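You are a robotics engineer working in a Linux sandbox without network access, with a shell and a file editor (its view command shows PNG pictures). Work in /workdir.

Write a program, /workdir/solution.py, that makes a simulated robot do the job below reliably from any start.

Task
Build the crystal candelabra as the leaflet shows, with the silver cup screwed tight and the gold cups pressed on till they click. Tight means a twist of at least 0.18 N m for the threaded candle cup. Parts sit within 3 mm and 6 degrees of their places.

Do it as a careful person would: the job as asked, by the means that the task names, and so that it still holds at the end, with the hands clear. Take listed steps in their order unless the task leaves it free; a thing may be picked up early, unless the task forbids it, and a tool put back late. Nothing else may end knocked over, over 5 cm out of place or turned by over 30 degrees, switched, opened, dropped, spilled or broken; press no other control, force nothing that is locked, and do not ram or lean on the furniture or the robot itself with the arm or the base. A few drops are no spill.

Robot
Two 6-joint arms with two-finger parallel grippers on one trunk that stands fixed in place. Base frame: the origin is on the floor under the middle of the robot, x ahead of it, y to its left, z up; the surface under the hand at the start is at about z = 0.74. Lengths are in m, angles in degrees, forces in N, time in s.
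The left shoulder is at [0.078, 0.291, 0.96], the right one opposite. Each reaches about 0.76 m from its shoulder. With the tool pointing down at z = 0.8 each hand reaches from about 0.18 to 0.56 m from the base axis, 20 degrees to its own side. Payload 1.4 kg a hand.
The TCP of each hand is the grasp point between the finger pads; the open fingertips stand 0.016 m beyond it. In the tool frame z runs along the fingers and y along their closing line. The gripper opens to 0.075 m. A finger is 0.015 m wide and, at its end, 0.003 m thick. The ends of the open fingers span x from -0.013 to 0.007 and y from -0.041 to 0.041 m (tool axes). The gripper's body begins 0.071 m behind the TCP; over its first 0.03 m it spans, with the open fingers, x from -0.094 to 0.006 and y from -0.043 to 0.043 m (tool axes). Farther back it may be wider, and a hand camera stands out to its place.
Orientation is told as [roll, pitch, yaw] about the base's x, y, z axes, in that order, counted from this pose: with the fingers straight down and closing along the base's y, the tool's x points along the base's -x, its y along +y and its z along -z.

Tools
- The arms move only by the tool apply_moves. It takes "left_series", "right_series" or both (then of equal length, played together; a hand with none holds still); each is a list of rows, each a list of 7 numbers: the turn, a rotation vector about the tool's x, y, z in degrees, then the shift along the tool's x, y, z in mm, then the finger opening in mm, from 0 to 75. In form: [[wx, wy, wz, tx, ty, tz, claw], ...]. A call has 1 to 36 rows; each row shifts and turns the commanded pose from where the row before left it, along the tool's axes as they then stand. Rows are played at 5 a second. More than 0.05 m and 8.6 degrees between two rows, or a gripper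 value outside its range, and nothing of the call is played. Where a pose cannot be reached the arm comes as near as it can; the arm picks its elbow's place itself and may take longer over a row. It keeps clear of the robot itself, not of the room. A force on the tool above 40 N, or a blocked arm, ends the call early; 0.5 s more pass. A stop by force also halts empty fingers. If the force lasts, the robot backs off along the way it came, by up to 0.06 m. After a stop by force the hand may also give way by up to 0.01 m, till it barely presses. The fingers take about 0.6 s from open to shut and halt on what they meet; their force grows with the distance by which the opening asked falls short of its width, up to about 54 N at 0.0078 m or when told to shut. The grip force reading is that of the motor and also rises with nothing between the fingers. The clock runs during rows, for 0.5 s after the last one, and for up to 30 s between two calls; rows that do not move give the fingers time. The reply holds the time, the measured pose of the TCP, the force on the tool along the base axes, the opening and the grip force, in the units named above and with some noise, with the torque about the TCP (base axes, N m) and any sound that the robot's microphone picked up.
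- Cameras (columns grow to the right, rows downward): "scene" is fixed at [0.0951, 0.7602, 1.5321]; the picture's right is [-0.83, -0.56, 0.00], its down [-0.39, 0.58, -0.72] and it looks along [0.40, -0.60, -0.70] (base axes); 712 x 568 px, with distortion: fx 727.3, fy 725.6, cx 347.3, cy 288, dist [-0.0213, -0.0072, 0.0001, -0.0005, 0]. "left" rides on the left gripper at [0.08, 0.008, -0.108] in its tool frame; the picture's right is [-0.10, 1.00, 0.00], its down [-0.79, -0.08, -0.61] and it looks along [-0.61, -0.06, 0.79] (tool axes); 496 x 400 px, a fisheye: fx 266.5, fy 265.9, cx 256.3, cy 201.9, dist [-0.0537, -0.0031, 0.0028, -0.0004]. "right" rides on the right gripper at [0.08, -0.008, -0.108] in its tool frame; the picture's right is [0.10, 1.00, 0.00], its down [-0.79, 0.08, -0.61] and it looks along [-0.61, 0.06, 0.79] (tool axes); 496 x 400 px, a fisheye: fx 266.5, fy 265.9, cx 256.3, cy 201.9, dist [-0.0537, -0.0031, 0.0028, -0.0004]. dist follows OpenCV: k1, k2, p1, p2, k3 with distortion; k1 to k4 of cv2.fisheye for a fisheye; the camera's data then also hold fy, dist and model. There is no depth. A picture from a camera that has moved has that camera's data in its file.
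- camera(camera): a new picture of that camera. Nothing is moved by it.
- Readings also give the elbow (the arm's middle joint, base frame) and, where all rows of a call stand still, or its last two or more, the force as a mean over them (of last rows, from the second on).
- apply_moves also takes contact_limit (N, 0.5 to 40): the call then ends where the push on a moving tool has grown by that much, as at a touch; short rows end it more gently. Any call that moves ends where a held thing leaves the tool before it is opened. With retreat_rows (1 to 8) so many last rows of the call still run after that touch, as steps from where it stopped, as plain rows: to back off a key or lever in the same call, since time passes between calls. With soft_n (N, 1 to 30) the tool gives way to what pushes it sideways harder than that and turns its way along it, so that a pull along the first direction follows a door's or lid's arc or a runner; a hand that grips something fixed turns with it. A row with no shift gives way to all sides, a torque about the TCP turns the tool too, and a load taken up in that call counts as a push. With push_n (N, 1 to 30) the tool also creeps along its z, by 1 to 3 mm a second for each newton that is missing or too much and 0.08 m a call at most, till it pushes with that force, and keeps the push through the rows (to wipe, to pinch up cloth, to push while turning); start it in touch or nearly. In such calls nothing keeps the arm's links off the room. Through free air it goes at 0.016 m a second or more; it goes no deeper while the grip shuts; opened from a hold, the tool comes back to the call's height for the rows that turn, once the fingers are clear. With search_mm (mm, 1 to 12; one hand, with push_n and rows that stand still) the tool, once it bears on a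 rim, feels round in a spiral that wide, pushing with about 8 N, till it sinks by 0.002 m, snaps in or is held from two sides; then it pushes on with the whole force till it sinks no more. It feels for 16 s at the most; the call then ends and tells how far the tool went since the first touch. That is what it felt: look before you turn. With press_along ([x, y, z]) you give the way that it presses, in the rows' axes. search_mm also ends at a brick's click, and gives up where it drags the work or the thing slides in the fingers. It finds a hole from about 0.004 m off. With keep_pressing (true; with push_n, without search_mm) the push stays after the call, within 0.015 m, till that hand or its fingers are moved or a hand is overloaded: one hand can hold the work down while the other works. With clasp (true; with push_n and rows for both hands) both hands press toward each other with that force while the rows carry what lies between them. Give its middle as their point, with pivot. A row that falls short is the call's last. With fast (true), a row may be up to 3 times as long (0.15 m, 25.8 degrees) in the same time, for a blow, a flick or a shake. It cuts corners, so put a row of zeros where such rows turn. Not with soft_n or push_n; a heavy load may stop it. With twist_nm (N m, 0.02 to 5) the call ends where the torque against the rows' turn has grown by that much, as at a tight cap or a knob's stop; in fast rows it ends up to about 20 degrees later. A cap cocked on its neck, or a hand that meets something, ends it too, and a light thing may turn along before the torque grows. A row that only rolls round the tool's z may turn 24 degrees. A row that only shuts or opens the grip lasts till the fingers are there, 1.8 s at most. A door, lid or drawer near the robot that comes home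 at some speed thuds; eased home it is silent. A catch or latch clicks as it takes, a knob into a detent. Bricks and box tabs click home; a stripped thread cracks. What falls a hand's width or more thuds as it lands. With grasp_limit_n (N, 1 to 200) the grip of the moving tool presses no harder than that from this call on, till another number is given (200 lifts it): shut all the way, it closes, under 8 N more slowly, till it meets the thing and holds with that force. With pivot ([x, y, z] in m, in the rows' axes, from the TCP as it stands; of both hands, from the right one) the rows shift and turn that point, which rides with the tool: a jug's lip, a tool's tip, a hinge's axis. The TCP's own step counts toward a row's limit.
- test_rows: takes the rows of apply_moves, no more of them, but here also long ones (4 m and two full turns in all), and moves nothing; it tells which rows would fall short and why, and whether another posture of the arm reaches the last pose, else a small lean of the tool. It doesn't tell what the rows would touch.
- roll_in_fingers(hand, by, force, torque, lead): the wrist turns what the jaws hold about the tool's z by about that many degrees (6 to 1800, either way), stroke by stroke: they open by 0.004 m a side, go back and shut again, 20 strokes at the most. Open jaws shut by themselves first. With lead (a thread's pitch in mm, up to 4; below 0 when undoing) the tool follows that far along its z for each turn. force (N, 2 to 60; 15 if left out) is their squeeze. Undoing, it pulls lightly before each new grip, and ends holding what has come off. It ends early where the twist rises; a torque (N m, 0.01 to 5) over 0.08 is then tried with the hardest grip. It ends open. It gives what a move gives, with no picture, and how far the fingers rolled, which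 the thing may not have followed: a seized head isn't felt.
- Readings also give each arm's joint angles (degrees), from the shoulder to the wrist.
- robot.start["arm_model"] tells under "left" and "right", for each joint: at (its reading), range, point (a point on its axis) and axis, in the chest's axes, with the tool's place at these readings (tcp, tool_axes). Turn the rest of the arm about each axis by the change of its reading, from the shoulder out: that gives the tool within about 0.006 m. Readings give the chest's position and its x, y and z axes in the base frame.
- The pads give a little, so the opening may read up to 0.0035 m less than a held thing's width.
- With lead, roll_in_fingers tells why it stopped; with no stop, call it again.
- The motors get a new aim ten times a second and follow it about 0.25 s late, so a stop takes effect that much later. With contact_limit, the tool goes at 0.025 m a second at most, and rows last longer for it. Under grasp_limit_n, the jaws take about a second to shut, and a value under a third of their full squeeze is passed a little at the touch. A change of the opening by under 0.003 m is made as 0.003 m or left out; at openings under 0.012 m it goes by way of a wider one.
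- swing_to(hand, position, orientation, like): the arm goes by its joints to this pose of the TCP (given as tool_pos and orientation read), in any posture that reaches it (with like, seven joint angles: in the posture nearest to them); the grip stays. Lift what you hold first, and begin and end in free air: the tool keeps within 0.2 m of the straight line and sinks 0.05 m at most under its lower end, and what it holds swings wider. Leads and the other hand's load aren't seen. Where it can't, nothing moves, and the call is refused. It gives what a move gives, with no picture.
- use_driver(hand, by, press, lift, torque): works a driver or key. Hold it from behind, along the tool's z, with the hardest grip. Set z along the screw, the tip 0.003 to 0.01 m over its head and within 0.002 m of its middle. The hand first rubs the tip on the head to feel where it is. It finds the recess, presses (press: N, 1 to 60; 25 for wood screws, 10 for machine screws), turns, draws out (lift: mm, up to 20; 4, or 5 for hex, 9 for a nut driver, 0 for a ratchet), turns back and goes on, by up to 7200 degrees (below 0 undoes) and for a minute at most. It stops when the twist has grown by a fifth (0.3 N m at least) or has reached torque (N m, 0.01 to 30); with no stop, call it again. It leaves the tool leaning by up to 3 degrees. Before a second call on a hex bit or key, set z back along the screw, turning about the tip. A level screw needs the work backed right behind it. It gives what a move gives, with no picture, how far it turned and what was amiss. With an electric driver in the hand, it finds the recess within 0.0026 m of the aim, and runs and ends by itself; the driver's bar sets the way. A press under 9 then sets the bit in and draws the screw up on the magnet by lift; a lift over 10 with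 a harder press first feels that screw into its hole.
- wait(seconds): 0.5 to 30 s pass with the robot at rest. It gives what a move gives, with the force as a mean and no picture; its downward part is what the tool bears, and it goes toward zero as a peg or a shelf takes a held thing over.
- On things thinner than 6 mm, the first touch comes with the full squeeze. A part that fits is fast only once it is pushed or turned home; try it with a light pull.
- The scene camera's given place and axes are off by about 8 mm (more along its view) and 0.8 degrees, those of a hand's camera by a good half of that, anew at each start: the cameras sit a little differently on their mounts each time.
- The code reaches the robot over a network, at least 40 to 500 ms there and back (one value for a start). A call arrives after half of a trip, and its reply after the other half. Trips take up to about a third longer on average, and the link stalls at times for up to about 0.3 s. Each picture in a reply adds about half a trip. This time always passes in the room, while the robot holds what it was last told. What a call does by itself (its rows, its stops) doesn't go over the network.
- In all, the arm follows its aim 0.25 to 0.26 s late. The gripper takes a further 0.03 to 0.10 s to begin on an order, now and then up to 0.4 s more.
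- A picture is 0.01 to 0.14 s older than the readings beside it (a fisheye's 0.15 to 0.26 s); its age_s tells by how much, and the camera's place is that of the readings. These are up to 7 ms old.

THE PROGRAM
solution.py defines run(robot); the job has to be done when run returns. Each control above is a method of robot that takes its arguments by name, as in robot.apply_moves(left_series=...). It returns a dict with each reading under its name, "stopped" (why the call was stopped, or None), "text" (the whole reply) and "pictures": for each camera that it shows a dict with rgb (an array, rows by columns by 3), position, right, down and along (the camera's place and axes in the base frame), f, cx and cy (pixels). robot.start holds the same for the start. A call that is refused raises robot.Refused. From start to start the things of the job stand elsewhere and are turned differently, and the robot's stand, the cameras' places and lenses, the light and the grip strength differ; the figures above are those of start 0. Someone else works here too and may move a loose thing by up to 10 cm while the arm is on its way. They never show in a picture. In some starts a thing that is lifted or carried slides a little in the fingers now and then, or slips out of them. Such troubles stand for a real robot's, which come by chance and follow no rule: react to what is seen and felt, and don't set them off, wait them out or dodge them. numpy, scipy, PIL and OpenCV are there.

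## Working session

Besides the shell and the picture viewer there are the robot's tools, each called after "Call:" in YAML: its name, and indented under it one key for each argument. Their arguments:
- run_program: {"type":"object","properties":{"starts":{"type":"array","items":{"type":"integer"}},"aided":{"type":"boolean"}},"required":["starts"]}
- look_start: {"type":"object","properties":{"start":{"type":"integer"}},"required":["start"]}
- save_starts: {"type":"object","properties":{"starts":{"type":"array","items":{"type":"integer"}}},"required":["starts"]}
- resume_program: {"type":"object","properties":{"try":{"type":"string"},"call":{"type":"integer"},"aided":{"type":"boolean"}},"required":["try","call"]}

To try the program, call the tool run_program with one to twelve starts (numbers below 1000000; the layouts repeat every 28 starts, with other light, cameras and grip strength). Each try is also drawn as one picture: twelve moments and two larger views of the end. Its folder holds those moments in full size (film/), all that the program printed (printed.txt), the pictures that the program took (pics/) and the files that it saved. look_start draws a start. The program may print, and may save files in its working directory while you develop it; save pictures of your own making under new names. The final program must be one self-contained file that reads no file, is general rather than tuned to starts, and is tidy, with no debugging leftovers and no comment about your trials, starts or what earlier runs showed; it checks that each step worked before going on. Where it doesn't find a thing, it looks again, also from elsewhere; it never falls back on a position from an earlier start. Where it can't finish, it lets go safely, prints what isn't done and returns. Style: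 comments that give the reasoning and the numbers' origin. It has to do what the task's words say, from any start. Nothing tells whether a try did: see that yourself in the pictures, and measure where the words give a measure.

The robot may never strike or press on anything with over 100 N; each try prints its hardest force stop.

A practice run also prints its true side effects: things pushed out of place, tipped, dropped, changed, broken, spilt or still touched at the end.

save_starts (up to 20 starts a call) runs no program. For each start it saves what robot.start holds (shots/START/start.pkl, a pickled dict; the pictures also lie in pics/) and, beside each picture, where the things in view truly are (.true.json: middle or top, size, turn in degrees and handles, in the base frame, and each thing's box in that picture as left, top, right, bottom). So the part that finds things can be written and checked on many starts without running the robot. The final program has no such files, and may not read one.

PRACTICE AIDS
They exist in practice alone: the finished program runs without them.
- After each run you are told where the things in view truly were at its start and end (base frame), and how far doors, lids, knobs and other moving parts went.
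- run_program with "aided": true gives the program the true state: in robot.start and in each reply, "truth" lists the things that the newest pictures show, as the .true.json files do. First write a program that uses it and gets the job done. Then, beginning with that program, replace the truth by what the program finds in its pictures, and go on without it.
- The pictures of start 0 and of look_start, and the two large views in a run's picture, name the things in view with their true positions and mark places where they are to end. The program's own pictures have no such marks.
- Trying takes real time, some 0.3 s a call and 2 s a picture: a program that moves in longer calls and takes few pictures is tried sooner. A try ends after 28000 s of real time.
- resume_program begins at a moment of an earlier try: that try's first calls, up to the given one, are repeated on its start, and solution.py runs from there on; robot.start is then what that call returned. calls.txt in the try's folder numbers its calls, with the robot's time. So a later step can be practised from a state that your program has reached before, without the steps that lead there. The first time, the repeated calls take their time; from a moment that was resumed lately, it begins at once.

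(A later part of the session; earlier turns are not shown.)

```bash
cd /workdir; wc -l src/*; cat tmp/build.sh
```

```text
    12 src/00_head.py
   260 src/10_kin.py
    74 src/20_cam.py
   177 src/30_shapes.py
    71 src/32_parts.py
   172 src/40_fit.py
   115 src/45_calib.py
   153 src/47_chart.py
   251 src/50_motion.py
   166 src/55_grips.py
   198 src/60_rig.py
   288 src/65_skills.py
   106 src/70_survey.py
    78 src/x_base.py
    69 src/x_dev.py
  2190 total
#!/bin/bash
# build.sh [extra files...]: solution.py = numbered modules + extras
cd /workdir && cat src/[0-9]*.py "$@" > solution.py && python3 -c "compile(open('solution.py').read(),'s','exec')"
```

```bash
cd /workdir; cat src/00_head.py src/10_kin.py src/20_cam.py
```

```text
import collections
import functools
import math

import cv2
import numpy as np
from scipy import ndimage
from scipy.sparse.csgraph import dijkstra
from scipy.spatial import ConvexHull, cKDTree
from scipy.spatial.distance import cdist
from scipy.spatial.transform import Rotation

# ======================================================================================
# Small helpers. Lengths are metres and angles radians unless a name says otherwise.
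# ======================================================================================

MM = 0.001
DEG = math.pi / 180
TABLE = 0.74
UP = np.array([0.0, 0.0, 1.0])
HANDS = ("left", "right")
SIDE = {"left": 1.0, "right": -1.0}
OTHER = {"left": "right", "right": "left"}


class Trouble(Exception):
    """A step did not work out; the caller may look again and retry."""


def norm(v):
    return np.linalg.norm(v, axis=-1)


def unit(v):
    return v / np.maximum(norm(v), 1e-12)[..., None]


def wrap(angle, period=2 * math.pi):
    return (angle + period / 2) % period - period / 2


def flat(angle):
    """The level unit vector with this heading."""
    return np.stack([np.cos(angle), np.sin(angle), np.zeros_like(angle)], -1)


def about(axis, angle):
    """Rotation matrices about the coordinate axis 0, 1 or 2."""
    c, s = np.cos(angle), np.sin(angle)
    i, j = (axis + 1) % 3, (axis + 2) % 3
    R = np.zeros(np.shape(angle) + (3, 3))
    R[..., axis, axis] = 1
    R[..., i, i], R[..., i, j], R[..., j, i], R[..., j, j] = c, -s, s, c
    return R


def turn(rotvec):
    return Rotation.from_rotvec(rotvec).as_matrix()


def rotvec(R):
    return Rotation.from_matrix(R).as_rotvec()


def skew(v):
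    return np.cross(np.eye(3), v[..., None, :])


def swing(a, b):
    """The smallest rotation that takes the unit vector a to b."""
    axis = np.cross(a, b)
    return turn(unit(axis) * math.atan2(norm(axis), a @ b))


def angle_between(a, b):
    return np.arctan2(norm(np.cross(a, b)), (a * b).sum(-1))


def attitude(heading, lean, bank=0.0):
    """Tool axes: fingers leaning from straight down toward a heading, banked about them."""
    return about(2, heading) @ about(1, math.pi - np.asarray(lean)) @ about(2, bank)


def apply(R, v):
    return (R @ np.asarray(v, float)[..., None])[..., 0]


class Pose:
    """One rigid placement or a stack of them: axes R (as columns) and origin p."""

    def __init__(self, R, p):
        self.R, self.p = np.asarray(R, float), np.asarray(p, float)

    def __matmul__(self, other):
        if isinstance(other, Pose):
            return Pose(self.R @ other.R, self.p + apply(self.R, other.p))
        return self.p + (np.asarray(other) @ self.R.T if self.R.ndim == 2 else apply(self.R, other))

    def __getitem__(self, index):
        count = np.broadcast_shapes(self.R.shape[:-2], self.p.shape[:-1])
        return Pose(np.broadcast_to(self.R, count + (3, 3))[index], np.broadcast_to(self.p, count + (3,))[index])

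    @staticmethod
    def stack(poses):
        return Pose([pose.R for pose in poses], [pose.p for pose in poses])

    def inv(self):
        back = self.R.swapaxes(-1, -2)
        return Pose(back, -apply(back, self.p))

    def local(self, points):
        return (points - self.p) @ self.R if self.R.ndim == 2 else apply(self.R.swapaxes(-1, -2), points - self.p)

    def shifted(self, shift):
        return Pose(self.R, self.p + shift)

    def turned(self, R, pivot):
        return Pose(R @ self.R, pivot + apply(R, self.p - pivot))

    def minus(self, other):
        """The turn and the shift (base axes) that lead from the other pose to this one."""
        return np.r_[rotvec(self.R @ other.R.T), self.p - other.p]

    def plus(self, move):
        return Pose(turn(move[..., :3]) @ self.R, self.p + move[..., 3:])

    @property
    def axis(self):
        return self.R[..., 2]


# ======================================================================================
# The arms. The link lengths are those of robot.start["arm_model"], turned back to the
# posture with the upper arm upright and the forearm and fingers pointing ahead; the six
# angles here count from that posture, with the same signs for both arms.
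# ======================================================================================

LINKS = np.array([[0, 0, 0], [0.02, 0, 0], [0, 0, 0.264], [0.245, 0, 0.06], [0.074, 0, 0], [0, 0, 0]])
JOINT_AXES = (2, 1, 1, 1, 2, 0)
TOOL_AXES = np.array([[0.0, 0, 1], [0, 1, 0], [-1, 0, 0]])
WRIST = np.array([-0.044, 0, -0.1663])  # where the last two joint axes cross, in the tool frame
LOWEST = np.array([-148, -88, -88, -88, -88, -118]) * DEG
HIGHEST = np.array([148, 118, 85, 88, 88, 118]) * DEG
# How stiffly the joints follow their command (N m per rad), from their lag under a known weight.
STIFFNESS = np.array([400, 400, 450, 14, 12, 10])
NO_LOAD = np.zeros(6)
# Rough mass (kg) and its middle for the links from the upper arm on. They only shape the sag,
# whose size the calibration finds.
LINK_MASSES = ((1.5, (0, 0, 0.13)), (1.0, (0.125, 0, 0.05)), (0.45, (0.055, 0, 0.04)),
               (0.4, (0.035, 0, 0)), (0.65, (0.065, 0, 0)))


def stated_base(hand):
    """The arm's first axis, at the height of its shoulder."""
    return Pose(np.eye(3), [0.06, 0.3 * SIDE[hand], 0.96])


def link_frames(base, q):
    """Origins (..., 6, 3) and axes (..., 6, 3, 3) of the links at joint angles q (..., 6)."""
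    R, p = base.R, base.p + np.zeros(q.shape[:-1] + (3,))
    origins, axes = [], []
    for k in range(6):
        p = p + R @ LINKS[k]
        R = R @ about(JOINT_AXES[k], q[..., k])
        origins.append(p)
        axes.append(R)
    return np.stack(origins, -2), np.stack(axes, -3)


def forward(base, q):
    origins, axes = link_frames(base, q)
    R = axes[..., 5, :, :] @ TOOL_AXES
    return Pose(R, origins[..., 5, :] - R @ WRIST)


def inverse(base, tool):
    """Joint angles (elbow up) for one or many tool poses; NaN where out of reach."""
    w = base.local(tool.p + tool.R @ WRIST)
    yaw = np.arctan2(w[..., 1], w[..., 0])
    L = about(2, -yaw) @ base.R.T @ tool.R @ TOOL_AXES.T
    pitch = np.arctan2(-L[..., 2, 0], L[..., 0, 0])
    x = np.hypot(w[..., 0], w[..., 1]) - LINKS[1, 0] - LINKS[4, 0] * np.cos(pitch)
    z = w[..., 2] + LINKS[4, 0] * np.sin(pitch)
    upper, fore, far = LINKS[2, 2], norm(LINKS[3]), np.hypot(x, z)
    with np.errstate(invalid="ignore"):
        lift = np.arctan2(x, z) - np.arccos((upper**2 + far**2 - fore**2) / (2 * upper * far))
        elbow = math.pi - np.arccos((upper**2 + fore**2 - far**2) / (2 * upper * fore))
    elbow = elbow - math.atan2(LINKS[3, 0], LINKS[3, 2])
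    return np.stack([yaw, lift, elbow, pitch - lift - elbow, np.arcsin(np.clip(L[..., 1, 0], -1, 1)),
                     np.arctan2(-L[..., 1, 2], L[..., 1, 1])], -1)


def joint_axes(axes):
    return np.stack([axes[..., k, :, JOINT_AXES[k]] for k in range(6)], -2)


def gravity_torque(base, q):
    origins, axes = link_frames(base, q)
    along, torque = joint_axes(axes), np.zeros(q.shape)
    for k, (mass, middle) in enumerate(LINK_MASSES, 1):
        lever = (origins[..., k, :] + axes[..., k, :, :] @ middle)[..., None, :] - origins[..., :k + 1, :]
        torque[..., :k + 1] += (along[..., :k + 1, :] * np.cross(lever, -9.81 * mass * UP)).sum(-1)
    return torque


def load_torque(base, q, load):
    """The joint torques from a load: a force on the hand (base axes) and where it acts (tool frame)."""
    origins, axes = link_frames(base, q)
    lever = (forward(base, q) @ load[3:])[..., None, :] - origins
    return (joint_axes(axes) * np.cross(lever, load[:3])).sum(-1)


def camera_mount(hand):
    """The camera's stated place in the tool frame (axes: right, down, along)."""
    s = SIDE[hand]
    along, right = unit(np.array([-0.609, -0.0597 * s, 0.791])), np.array([-0.0975 * s, 0.9952, 0])
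    down = unit(np.cross(along, right))
    return Pose(np.stack([np.cross(down, along), down, along], 1), [0.08, 0.008 * s, -0.108])


class ArmModel:
    """Where an arm truly is for its readings.

    The joints read with an offset and give under the arm's weight, the camera sits off its mount
    and the arm off its stand. `errors` holds 6 offsets, 6 sags (rad per N m), the mount's turn
    and shift, and the stand's turn and shift.
    """

    # Usual values and scatter of these errors, from fits to a few hundred pictures.
    USUAL = np.r_[np.zeros(6), np.array([0, 0.035, 0.04, 0.3, 0.8, 0]) * DEG, np.zeros(6),
                  0, -1.15 * DEG, 0, 4 * MM, 0, -5.5 * MM]
    SCATTER = np.r_[np.array([0.5, 0.5, 0.5, 2, 2, 3]) * DEG, np.array([1e-3, 0.01, 0.01, 0.05, 0.2, 1e-3]) * DEG,
                    [0.3 * DEG] * 3, 6 * MM, 2.5 * MM, 6 * MM, [0.3 * DEG] * 3, [5 * MM] * 3]

    def __init__(self, hand):
        self.hand, self.stated = hand, stated_base(hand)
        self.set(self.USUAL.copy())

    def set(self, errors):
        mount = camera_mount(self.hand)
        self.errors = errors
        self.mount = Pose(turn(errors[12:15]) @ mount.R, mount.p + errors[15:18])
        self.base = Pose(turn(errors[18:21]), self.stated.p + errors[21:24])

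    def torque(self, q, load):
        return gravity_torque(self.base, q) + load_torque(self.base, q, load)

    def true_joints(self, read, torque):
        return read + self.errors[:6] + self.errors[6:12] * torque

    def read_joints(self, true, load):
        read = true - self.errors[:6]
        return read - self.errors[6:12] * self.torque(read, load)

    def camera(self, read, torque):
        return forward(self.base, self.true_joints(read, torque)) @ self.mount

    def camera_slopes(self, read, torque):
        """How the camera turns and shifts (6 rows, base axes) with each of the errors."""
        origins, axes = link_frames(self.base, self.true_joints(read, torque))
        along, tool, eye = joint_axes(axes), axes[5] @ TOOL_AXES, self.camera(read, torque).p
        joints = np.c_[along, np.cross(along, eye - origins)].T
        zero, one = np.zeros((3, 3)), np.eye(3)
        return np.c_[joints, joints * torque, np.r_[tool, zero], np.r_[zero, tool],
                     np.r_[one, -skew(eye - self.base.p)], np.r_[zero, one]]

    def slack(self, q):
        """How far the true angles q are from the nearest joint stop; negative when out of reach."""
        read = q - self.errors[:6]
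        return np.nan_to_num(np.minimum(read - LOWEST, HIGHEST - read).min(-1), nan=-1.0)


# ======================================================================================
# Pictures, and the calibration of both arms from them
# ======================================================================================

class Picture:
    """One picture of a hand camera with the camera's true place."""

    def __init__(self, data, model, gap, others=(), load=NO_LOAD):
        self.model, self.hand, self.others = model, model.hand, list(others)
        self.rgb = np.asarray(data["rgb"], np.uint8)
        self.focal = np.array([data["f"], data["fy"]])
        self.middle = np.array([data["cx"], data["cy"]])
        self.bend = np.r_[np.asarray(data["dist"], float)[::-1], 1.0]
        axes = np.array([data["right"], data["down"], data["along"]]).T
        told = Pose(turn(rotvec(axes)), data["position"])
        self.read = inverse(model.stated, told @ camera_mount(self.hand).inv())
        self.torque = model.torque(self.read, load)
        self.place()
        self.free = self.off_gripper(gap)

    def edges(self):
        return EdgeMap(self.rgb)

    def off_gripper(self, gap):
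        """The pixels that show neither the hand's own gripper nor the black rim of the fisheye."""
        lit = cv2.blur(self.rgb.max(2), (3, 3)) > 14
        rows, columns = np.indices(lit.shape)
        centre = np.hypot(columns - self.middle[0], rows - self.middle[1]) < 0.9 * self.focal[0]
        free = cv2.erode((lit | centre).astype(np.uint8), np.ones((9, 9), np.uint8), borderValue=0)
        return self.blank(free, gripper(self.hand, self.tool, gap)[:3])

    def blank(self, mask, bodies):
        """Clear the pixels of a mask that show these bodies, and three more all round."""
        for body in bodies:
            for solid in body.shape.solids:
                local = self.camera.local(body.pose @ solid.creases[0])
                if len(local := local[local[:, 2] > 0]):
                    outline = cv2.convexHull((self.pixels(local) * 4).astype(np.int32))
                    cv2.fillConvexPoly(mask, outline, 0, shift=2)
                    cv2.polylines(mask, [outline], True, 0, 6, shift=2)
        return mask

    def place(self, nudge=np.zeros(6)):
        """Place the camera by the arm's model, nudged by a small turn and shift."""
        camera = self.model.camera(self.read, self.torque)
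        self.camera = Pose(turn(nudge[:3]) @ camera.R, camera.p + nudge[3:])
        self.tool = self.camera @ self.model.mount.inv()

    def pixels(self, local):
        """Pixels of points given in the camera's own axes (OpenCV's fisheye model)."""
        off = np.hypot(local[..., 0], local[..., 1])
        theta = np.arctan2(off, local[..., 2])
        reach = theta * np.polyval(self.bend, np.minimum(theta, 1.4) ** 2) / np.maximum(off, 1e-9)
        return self.middle + self.focal * local[..., :2] * reach[..., None]

    def project(self, points):
        return self.pixels(self.camera.local(points))

    def local_rays(self, pixels):
        xy = (pixels - self.middle) / self.focal
        theta = reach = np.maximum(norm(xy), 1e-9)
        for _ in range(8):
            theta = reach / np.polyval(self.bend, theta**2)
        return np.concatenate([xy * (np.sin(theta) / reach)[..., None], np.cos(theta)[..., None]], -1)

    def rays(self, pixels):
        return self.local_rays(pixels) @ self.camera.R.T

    def on_level(self, pixels, z):
        rays = self.rays(pixels)
        return self.camera.p + rays * ((z - self.camera.p[2]) / np.minimum(rays[..., 2], -1e-3))[..., None]
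```

```bash
cd /workdir; cat src/30_shapes.py src/32_parts.py src/40_fit.py
```

```text
# ======================================================================================
# Shapes. One description serves to keep clear of a thing (signed distance, surface dots)
# and to find it in a picture (the edges that it shows from a given eye).
# ======================================================================================

def spaced(length, step):
    """Evenly spread shares of a length, about a step apart."""
    count = max(1, int(math.ceil(length / step)))
    return (np.arange(count) + 0.5) / count


class Lathe:
    """A turned solid: its section as (radius, height) corners in mm, anticlockwise."""

    CELL, BORDER = 0.2 * MM, 12 * MM

    def __init__(self, section, at=(0, 0, 0)):
        self.at, self.corners = np.array(at) * MM, np.array(section, float) * MM
        self.sides = np.roll(self.corners, -1, 0) - self.corners
        self.normals = unit(self.sides[:, ::-1] * [1, -1])
        self.outer = 2 * self.corners[:, 0] + self.sides[:, 0] > 0  # the axis itself is no surface
        self.low = np.array([0, self.corners[:, 1].min() - self.BORDER])
        self.high = self.corners.max(0) + self.BORDER
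        self.table = None
        self.creases = self.rings()

    def around(self, rz, angle):
        return flat(angle) * rz[..., :1] + UP * rz[..., 1:]

    def rings(self):
        """Points on the corner circles: place, tangent, the two faces' normals, length."""
        counts = np.where(self.corners[:, 0] > 0, np.clip(self.corners[:, 0] * 3200, 20, 90), 0).astype(int)
        k = np.repeat(np.arange(len(counts)), counts)
        angle = np.concatenate([spaced(n, 1) for n in counts if n]) * 2 * math.pi
        return (self.at + self.around(self.corners[k], angle), flat(angle + math.pi / 2),
                self.around(self.normals[k - 1], angle), self.around(self.normals[k], angle),
                2 * math.pi * self.corners[k, 0] / counts[k])

    def flanks(self, eye):
        """Points on the straight lines along which the cones turn away from the eye."""
        eye = eye - self.at
        with np.errstate(divide="ignore", invalid="ignore"):
            cos = (((self.corners - [0, eye[2]]) * self.normals).sum(1) / (self.normals[:, 0] * norm(eye[:2])))
        sides = np.nonzero(self.outer & (np.abs(cos) < 1))[0]
        shares = [spaced(norm(self.sides[k]), 2 * MM) for k in sides] * 2
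        counts = np.array([len(s) for s in shares], int)
        k = np.repeat(np.r_[sides, sides], counts)
        angle = math.atan2(eye[1], eye[0]) + np.arccos(cos[k]) * np.repeat([1] * len(sides) + [-1] * len(sides), counts)
        rz = self.corners[k] + self.sides[k] * np.concatenate(shares + [[]])[:, None]
        return (self.at + self.around(rz, angle), self.around(unit(self.sides[k]), angle),
                self.around(self.normals[k], angle), norm(self.sides[k]) / np.repeat(counts, counts))

    def distance(self, points):
        if self.table is None:
            rz = np.stack(np.meshgrid(*[np.arange(a, b + self.CELL, self.CELL) for a, b in zip(self.low, self.high)],
                                      indexing="ij"), -1)
            gap, inside = np.full(rz.shape[:2], 1.0), np.zeros(rz.shape[:2], bool)
            for corner, side in zip(self.corners[self.outer], self.sides[self.outer]):
                off = rz - corner
                gap = np.minimum(gap, norm(off - np.clip(off @ side / (side @ side), 0, 1)[..., None] * side))
                if side[1]:
                    share = (off[..., 1] + 1e-8) / side[1]
                    inside ^= (share >= 0) & (share < 1) & (off[..., 0] < share * side[0])
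            self.table = np.where(inside, -gap, gap)
        points = points - self.at
        r, z = np.hypot(points[..., 0], points[..., 1]), points[..., 2]
        near_r, near_z = np.minimum(r, self.high[0]), np.clip(z, self.low[1], self.high[1])
        gap = self.table[(near_r / self.CELL + 0.5).astype(int), ((near_z - self.low[1]) / self.CELL + 0.5).astype(int)]
        return gap + 0.7 * np.hypot(r - near_r, z - near_z)

    def dots(self, step):
        rz = np.concatenate([corner + side * (spaced(norm(side), step)[:, None] - 0.5 / math.ceil(norm(side) / step))
                             for corner, side in zip(self.corners[self.outer], self.sides[self.outer])]
                            + [self.corners[~self.outer]])
        return self.at + np.concatenate([self.around(p, 2 * math.pi * spaced(p[0] * 8, step)) for p in rz])


class Convex:
    """The hull of some corners (mm)."""

    def __init__(self, corners):
        self.corners = np.array(corners, float) * MM
        hull = ConvexHull(self.corners)
        self.faces, self.planes = hull.simplices, np.unique(hull.equations.round(6), axis=0)
        rows = []
        for i, neighbours in enumerate(hull.neighbors):
            for corner, k in enumerate(neighbours):
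                one, two = hull.equations[[i, k], :3]
                if i < k and one @ two < 0.9999:
                    a, b = self.corners[np.delete(self.faces[i], corner)]
                    shares = spaced(norm(b - a), 2.5 * MM)
                    rows += [(a + (b - a) * s, unit(b - a), one, two, norm(b - a) / len(shares)) for s in shares]
        self.creases = [np.array(column) for column in zip(*rows)]

    @staticmethod
    def box(x, y, z):
        return Convex([(a, b, c) for a in x for b in y for c in z])

    def flanks(self, eye):
        return np.zeros((0, 3)), np.zeros((0, 3)), np.zeros((0, 3)), np.zeros(0)

    def distance(self, points):
        return (points @ self.planes[:, :3].T + self.planes[:, 3]).max(-1)

    def dots(self, step):
        dots = [self.corners]
        for a, b, c in self.corners[self.faces]:
            u, v = np.meshgrid(*[np.linspace(0, 1, int(norm(side) / step * 2) + 2) for side in (b - a, c - a)])
            dots.append(a + u[u + v <= 1, None] * (b - a) + v[u + v <= 1, None] * (c - a))
        return np.concatenate(dots)


def thin_out(points, step):
    return points[np.sort(np.unique(np.round(points / step).astype(int), axis=0, return_index=True)[1])]


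class Shape:
    """A union of solids."""

    def __init__(self, name, solids, step=3.0):
        self.name, self.solids = name, solids
        dots = np.concatenate([solid.dots(step * MM) for solid in solids])
        self.hull = dots[ConvexHull(dots).vertices]
        self.corners = thin_out(self.hull, 10 * MM)
        self.dots = thin_out(np.r_[self.hull, dots], 0.8 * step * MM)
        self.middle = (dots.min(0) + dots.max(0)) / 2
        self.radius = norm(dots - self.middle).max()
        self.creases = [np.concatenate(column) for column in zip(*[solid.creases for solid in solids])]

    def distance(self, points):
        return np.minimum.reduce([solid.distance(points) for solid in self.solids])

    def edges(self, eye):
        """Outlines and sharp creases that face the eye: points, tangents, outward normals, weights."""
        points, tangents, one, two, length = self.creases
        front = ((eye - points) * one).sum(1) > 0, ((eye - points) * two).sum(1) > 0
        outline = front[0] != front[1]
        keep = outline | (front[0] & front[1] & ((one * two).sum(1) < 0.75))
        found = [(points[keep], tangents[keep], unit(one + two)[keep], (length * np.where(outline, 1, 0.6))[keep])]
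        return [np.concatenate(column) for column in zip(*found, *[solid.flanks(eye) for solid in self.solids])]


class Body:
    """A shape at a pose."""

    def __init__(self, shape, pose):
        self.shape, self.pose = shape, pose

    @property
    def middle(self):
        return self.pose @ self.shape.middle

    def dots(self):
        return self.pose @ self.shape.dots

    def distance(self, points):
        return self.shape.distance(self.pose.local(points))


def hidden(points, eye, bodies):
    """Which points a body or the table hides from the eye (by marching along each line of sight)."""
    way, far = unit(eye - points), norm(eye - points)
    blocked = points[:, 2] < TABLE - 2 * MM
    for body in bodies:
        along = ((body.middle - points) * way).sum(1)
        half = np.sqrt(np.maximum(body.shape.radius**2 - norm(body.middle - points) ** 2 + along**2, 0))
        gone, end = np.maximum(along - half, 0), np.minimum(along + half, far - 15 * MM)
        live = np.nonzero(~blocked & (gone < end))[0]
        start, heading = body.pose.local(points), way @ body.pose.R
        while len(live):
            gap = body.shape.distance(start[live] + heading[live] * gone[live, None])
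            blocked[live[gap < 0]] = True
            gone[live] += np.maximum(gap, 1 * MM + 0.02 * gone[live])
            live = live[(gap >= 0) & (gone[live] < end[live])]
    return blocked


# The kit's parts, each upright as in the leaflet with its lowest point at the origin. The sections
# (mm) are fitted to close-up pictures of the parts, good to about 0.3 mm.

def bead(radius, height):
    """A faceted ball with flat ends and a bore."""
    end, belt = (0.52 * radius, 0), (0.87 * radius, 0.2 * height)
    half = [(4.4, 0), end, belt]
    return Lathe(half + [(radius, height / 2)] + [(r, height - z) for r, z in half[::-1]])


def cup(stem, bore):
    """A candle cup on a stem of this length."""
    return Lathe([(bore, 0), (9, 0), (9, stem), (14.5, stem + 5), (14.5, stem + 27), (12.5, stem + 27), (11, stem + 22),
                  (11, stem + 5), (0, stem + 5), (0, stem + 2), (3.8, stem + 2), (3.8, 1.5)])


ROD_TOP = 170
FOOT = Shape("foot", [Lathe([(0, 0), (66, 0), (66, 9.5), (61.5, 12.7), (20, 19.3), (14, 26), (0, 26)]),
                      Lathe([(0, 20), (3.6, 20), (3.6, ROD_TOP - 1.7), (2.4, ROD_TOP), (0, ROD_TOP)])], 4)
LARGE_BALL = Shape("large ball", [bead(21, 34)])
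SMALL_BALL = Shape("small ball", [bead(18, 30)])
RING = Shape("spacer ring", [Lathe([(5.7, 0), (10, 0), (14, 2.7), (14, 11.3), (10, 14), (5.7, 14), (4.4, 12), (4.4, 2)])])
DISH = Shape("drip dish", [Lathe([(5.5, 0), (24.5, 0), (27, 3), (27, 12), (23.5, 12), (23.5, 4), (5.5, 4)])])
DROP = Shape("drop", [Lathe([(0, 0), (4.2, 13), (4, 47), (8, 47), (8, 57), (5, 60), (3.5, 60), (2.5, 62.5), (0, 62.5)])], 2)
GOLD_CUP = Shape("gold cup", [cup(8, 5.3)])
SILVER_CUP = Shape("silver cup", [cup(14, 4.4)])
CANDLE = Shape("candle", [Lathe([(0, 0), (10.2, 0), (10.2, 89), (1.5, 89), (4, 95), (0, 106)])])
POST = [(0, 0), (12.8, 0), (12.8, 10), (7.3, 15), (7.3, 19), (12, 25), (12, 28), (3.9, 28), (3.9, 39.5), (2.3, 42), (0, 42)]
POSTS = np.array([(120, 0, 0), (-120, 0, 0)])
EYES = np.array([(60, 0, 0), (-60, 0, 0), (0, 60, 0), (0, -60, 0)])
CROSS_ARM = Shape("cross arm", [
    Lathe([(5.6, 0), (14, 0), (14, 16), (5.6, 16), (4.4, 14), (4.4, 2)]), *[Lathe(POST, at) for at in POSTS],
    *[Lathe([(6.2, 0), (10.5, 0), (10.5, 10), (6.2, 10)], at) for at in EYES],
    *[Convex.box((s * a, s * b), (-5.3, 5.3), (0, 10)) for s in (1, -1) for a, b in ((11, 53), (67, 110))],
    *[Convex.box((-5.3, 5.3), (s * 11, s * 53), (0, 10)) for s in (1, -1)]])
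# The two wooden blocks that belong to the kit's packing: an empty one, and the one that the candles stand in.
EMPTY_BLOCK = Shape("empty block", [Convex.box((-100, 100), (-22, 22), (0, 56))], 5)
CANDLE_BLOCK = Shape("candle block", [Convex.box((-95, 95), (-27, 27), (0, 26))], 5)
CANDLE_HOLES = np.array([(-62, 0, 5), (0, 0, 5), (62, 0, 5)])

# Weight (N) and the height of its middle (mm), from the arm's lag with the part in hand.
WEIGHTS = {FOOT: (13.5, 9), LARGE_BALL: (0.8, 17), SMALL_BALL: (0.5, 15), RING: (0.4, 7), DISH: (0.3, 4), DROP: (0.2, 47),
           GOLD_CUP: (0.5, 16), SILVER_CUP: (0.5, 20), CANDLE: (0.25, 42), CROSS_ARM: (3.0, 8)}

# The gripper in the tool frame (mm), carved from pictures that each hand took of the other. A finger
# is given with its pad at y = 0, as rows of height, back edge, front edge and thickness.
FINGER_ROWS = (((16, -2, 7, 3), (0, -17.5, 7.3, 6.5)), ((0, -17.5, 7.3, 6.5), (-40, -64, 8, 23), (-55, -90, 8, 29)),
               ((-55, -90, 8, 29), (-70, -90, 8, 29)))
FINGERS = [Shape("finger", [Convex([(x, s * y, z) for z, back, front, thick in rows for x in (back, front)
                                    for y in (0, thick)]) for rows in FINGER_ROWS], 5) for s in (1, -1)]
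PALM = Shape("palm", [Convex.box((-95, 7), (-44, 44), (-88, -69)), Convex.box((-95, -35), (-44, 44), (-69, -56)),
                      Lathe([(0, -205), (31, -205), (31, -84), (0, -84)], (-44, 0, 0))], 8)
CAMERA = {hand: Shape("camera", [Convex.box((74, 101), np.array([-13, 13]) + 8 * side, (-134, -107)),
                                 Convex.box((-15, 76), np.array([-5, 5]) + 8 * side, (-126, -114))], 6)
          for hand, side in SIDE.items()}


def gripper(hand, tool, gap):
    """The bodies of a hand at a tool pose, fingers first."""
    half = tool.R[..., 1] * np.asarray(gap)[..., None] / 2
    fingers = [Body(shape, tool.shifted(side * half)) for shape, side in zip(FINGERS, (1, -1))]
    return fingers + [Body(PALM, tool), Body(CAMERA[hand], tool)]


# Generous hulls of the upper arm, the forearm and the wrist, each in its link's axes (mm).
LINK_SHAPES = {1: Shape("upper arm", [Convex.box((-40, 40), (-48, 48), (-40, 304))], 15),
               2: Shape("forearm", [Convex([(x + a, y, z + b) for x, z in ((0, 0), (50, 60), (245, 60))
                                            for a in (-36, 36) for b in (-36, 36) for y in (-40, 40)])], 12),
               3: Shape("wrist", [Convex.box((-30, 108), (-36, 36), (-34, 82))], 10)}


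# ======================================================================================
# Fitting shapes to the edges in pictures
# ======================================================================================

def sample(image, pixels, mode=cv2.INTER_LINEAR):
    """The image's values at any array of pixels; zero outside."""
    spots = np.ascontiguousarray(pixels, np.float32).reshape(-1, 2)
    padded = np.zeros((-(-len(spots) // 1024) * 1024 + 1024, 2), np.float32)
    padded[:len(spots)] = spots
    values = cv2.remap(image, padded.reshape(-1, 1024, 2), None, mode)
    return values.reshape((-1,) + image.shape[2:])[:len(spots)].reshape(pixels.shape[:-1] + image.shape[2:])


class EdgeMap:
    """A picture's colour gradients, and from them how strongly an edge of each direction shows."""

    # Brightness and two colour differences. Those count more, since shadows leave them alone.
    CHANNELS = np.array([[0.33, 0.34, 0.33], [0.8, -0.8, 0], [0.4, 0.4, -0.8]], np.float32)

    def __init__(self, rgb):
        image = cv2.GaussianBlur(rgb.astype(np.float32) @ self.CHANNELS.T, (0, 0), 0.6)
        self.dx, self.dy = (cv2.Scharr(image, cv2.CV_32F, *d) / 32 for d in ((1, 0), (0, 1)))
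        xx, yy, xy = ((a * b).sum(2) for a, b in ((self.dx, self.dx), (self.dy, self.dy), (self.dx, self.dy)))
        self.grain = math.sqrt(np.percentile((xx + yy)[100:300, 100:400], 30)) + 0.2
        usual = cv2.GaussianBlur(xx + yy, (0, 0), 1.5) + (2.5 * self.grain) ** 2
        # Doubled-angle form: against a curve's doubled normal it gives about 1 on an edge along the
        # curve, -1 on one across it, and nothing on average in clutter.
        field = np.stack([xx - yy, 2 * xy], -1) / usual[..., None]
        self.fields = {0: field / np.maximum(norm(field), 1)[..., None]}

    def agreement(self, pixels, normals, blur=0):
        if blur not in self.fields:
            self.fields[blur] = cv2.GaussianBlur(self.fields[0], (0, 0), blur) * math.hypot(1, blur)
        field, x, y = sample(self.fields[blur], pixels), normals[..., 0], normals[..., 1]
        return field[..., 0] * (x * x - y * y) + field[..., 1] * 2 * x * y

    def peaks(self, pixels, normals, reach):
        """Edges met along each normal: their offsets (pixels) and their strengths (0 to 1, 0 for none)."""
        steps = np.arange(-reach - 0.5, reach + 0.6, 0.5)
        spots = pixels[:, None] + normals[:, None] * steps[:, None]
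        dx, dy = sample(self.dx, spots, cv2.INTER_CUBIC), sample(self.dy, spots, cv2.INTER_CUBIC)
        x, y = normals[:, 0, None, None], normals[:, 1, None, None]
        across, along = norm(dx * x + dy * y), norm(dy * x - dx * y)
        before, here, after = across[:, :-2], across[:, 1:-1], across[:, 2:]
        offset = steps[1:-1] + 0.25 * (after - before) / np.maximum(2 * here - before - after, 1e-6)
        clear = np.maximum(here**2 - 3 * along[:, 1:-1] ** 2, 0)
        strength = clear / (here**2 + (3 * self.grain) ** 2) * np.sqrt(here / (across.max(1)[:, None] + 1e-6))
        peak = (here > before) & (here >= after)
        return np.where(peak, offset, 0), strength * peak


def freedom(shift, tilt=0.0, spin=0.0, axes=np.eye(3)):
    """How far a pose may be off (one sigma), as columns of turn and shift, in the given axes."""
    sizes = np.r_[tilt, tilt, spin, np.broadcast_to(shift, 3)]
    return (np.kron(np.eye(2), axes) * sizes)[:, sizes > 0]


class Guess:
    """Bodies that move as one, their freedom about a pivot, and how far from it their edges count."""

    def __init__(self, bodies, free, pivot=None, within=np.inf):
        self.bodies, self.free, self.within = bodies, free, within
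        self.pivot = bodies[0].middle if pivot is None else pivot
        self.start, self.state = [body.pose for body in bodies], np.zeros(free.shape[1])
        self.score = self.seen = 0.0

    def set(self, state):
        self.state, move = state, self.free @ state
        for body, pose in zip(self.bodies, self.start):
            body.pose = pose.turned(turn(move[:3]), self.pivot).shifted(move[3:])

    @property
    def centre(self):
        return self.pivot + self.free[3:] @ self.state

    def edges(self, picture, others):
        edges = visible_edges(self.bodies, picture, others)
        return [column[norm(edges[0] - self.centre) < self.within] for column in edges]


def visible_edges(bodies, picture, others):
    """Edge points of the bodies that the picture shows: places, tangents and weights (pixels of edge)."""
    eye, found = picture.camera.p, []
    for body in bodies:
        points, tangents, normals, weights = body.shape.edges(body.pose.local(eye))
        found.append((body.pose @ points, tangents @ body.pose.R.T, normals @ body.pose.R.T, weights))
    points, tangents, normals, weights = [np.concatenate(column) for column in zip(*found)]
    keep = np.nonzero(sample(picture.free, picture.project(points), cv2.INTER_NEAREST))[0]
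    keep = keep[~hidden(points[keep] + 0.4 * MM * normals[keep], eye, list(bodies) + others + picture.others)]
    points, tangents = points[keep], tangents[keep]
    shown = norm(np.cross(tangents, unit(points - eye))) * picture.focal[0] / norm(points - eye)
    return points, tangents, weights[keep] * shown


def edge_normals(picture, points, tangents):
    pixels = picture.project(points)
    return pixels, unit(picture.project(points + 1e-4 * tangents) - pixels)[..., ::-1] * [1, -1]


def search(guess, pictures, others, count=600, blur=1.0):
    """Move the guess to where it agrees best with the pictures (turning it by a few degrees at most).

    Tries `count` states over its freedom, then more round the best of them; returns the best merit.
    """
    random, centre, views = np.random.default_rng(0), guess.centre, [guess.edges(p, others) for p in pictures]

    def merits(states, blur):
        moves = (states - guess.state) @ guess.free.T
        R, total = turn(moves[:, :3]).transpose(0, 2, 1), -2 * (states**2).sum(1)
        for picture, (points, tangents, weights) in zip(pictures, views):
            every = len(points) // 100 + 1
            pixels, normals = edge_normals(picture, centre + moves[:, None, 3:] + (points[::every] - centre) @ R, tangents[::every] @ R)
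            total += picture.edges.agreement(pixels, normals, blur) @ weights[::every] * every
        return total

    size = len(guess.state)
    states = np.r_[[guess.state], random.normal(0, 1.1, (count, size))]
    best = states[np.argsort(-merits(states, blur))[:8]]
    states = (best + random.normal(0, min(0.4, 1.5 * count ** (-1 / size)), (count // 16, 8, size))).reshape(-1, size)
    states = np.r_[best, states]
    total = merits(states, min(blur, 1.0))
    guess.set(states[np.argmax(total)])
    return total.max()


def fit(guesses, pictures, others=(), reach=4.0, play=1.0):
    """Draw the guesses onto the pictures' edges, from up to `reach` pixels away.

    Each camera may be off a little too, alike for all guesses, so their places relative to each
    other come out better than their own. Sets each guess's score (0 to 1) and pixels of edge seen.
    """
    ends = np.cumsum([0] + [len(g.state) for g in guesses] + [6] * len(pictures))
    blocks = [slice(a, b) for a, b in zip(ends, ends[1:])]
    loose, nudges = np.r_[[0.1 * DEG] * 3, [0.3 * MM] * 3] * play, np.zeros((len(pictures), 6))
    tolerances = np.r_[np.geomspace(reach / 2, 0.6, 5), 0.6]
    for round_, tolerance in enumerate(tolerances):
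        if round_ % 3 == 0:
            rest = [list(others) + [b for h in guesses if h is not g for b in h.bodies] for g in guesses]
            edges = [[g.edges(p, r) for p in pictures] for g, r in zip(guesses, rest)]
            frames = [g.bodies[0].pose.inv() for g in guesses]
        now = np.concatenate([g.state for g in guesses] + [nudges.ravel()])
        H, b = np.eye(len(now)), -now
        for guess, block, frame, views in zip(guesses, blocks, frames, edges):
            moved, guess.score, guess.seen = guess.bodies[0].pose @ frame, 0.0, 1e-6
            for picture, own, nudge, (points, tangents, weights) in zip(pictures, blocks[len(guesses):], nudges * loose, views):
                if not len(points):
                    continue
                eye = picture.camera.p
                points, tangents = moved @ points, tangents @ moved.R.T
                shown = points + nudge[3:] + np.cross(nudge[:3], points - eye)
                pixels, normals = edge_normals(picture, shown, tangents)
                offsets, strengths = picture.edges.peaks(pixels, normals, max(2.0, round(2.5 * tolerance)))
                pull = strengths * np.exp(-0.5 * (offsets / tolerance) ** 2)
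                miss, sure = (pull * offsets).sum(1) / (pull.sum(1) + 1e-9), pull.max(1)
                slope = ((picture.project(shown[:, None] + 1e-5 * np.eye(3)) - pixels[:, None]) * normals[:, None]).sum(2) / 1e-5
                J = np.zeros((len(points), len(now)))
                J[:, block] = np.c_[np.cross(points - guess.centre, slope), slope] @ guess.free
                J[:, own] = np.c_[np.cross(points - eye, slope), slope] * loose
                # An edge's errors hang together over some 8 pixels of its length.
                weighted = J.T * (weights * sure / 8 / tolerance**2)
                H, b = H + weighted @ J, b + weighted @ miss
                guess.score, guess.seen = guess.score + weights @ sure, guess.seen + weights.sum()
            guess.score /= guess.seen
        spread = np.linalg.inv(H)
        now = now + 1.3 * spread @ b
        for guess, block in zip(guesses, blocks):
            guess.set(now[block])
            guess.spread = guess.free @ spread[block, block] @ guess.free.T
        nudges = now[ends[len(guesses)]:].reshape(-1, 6)
    return nudges * loose
```

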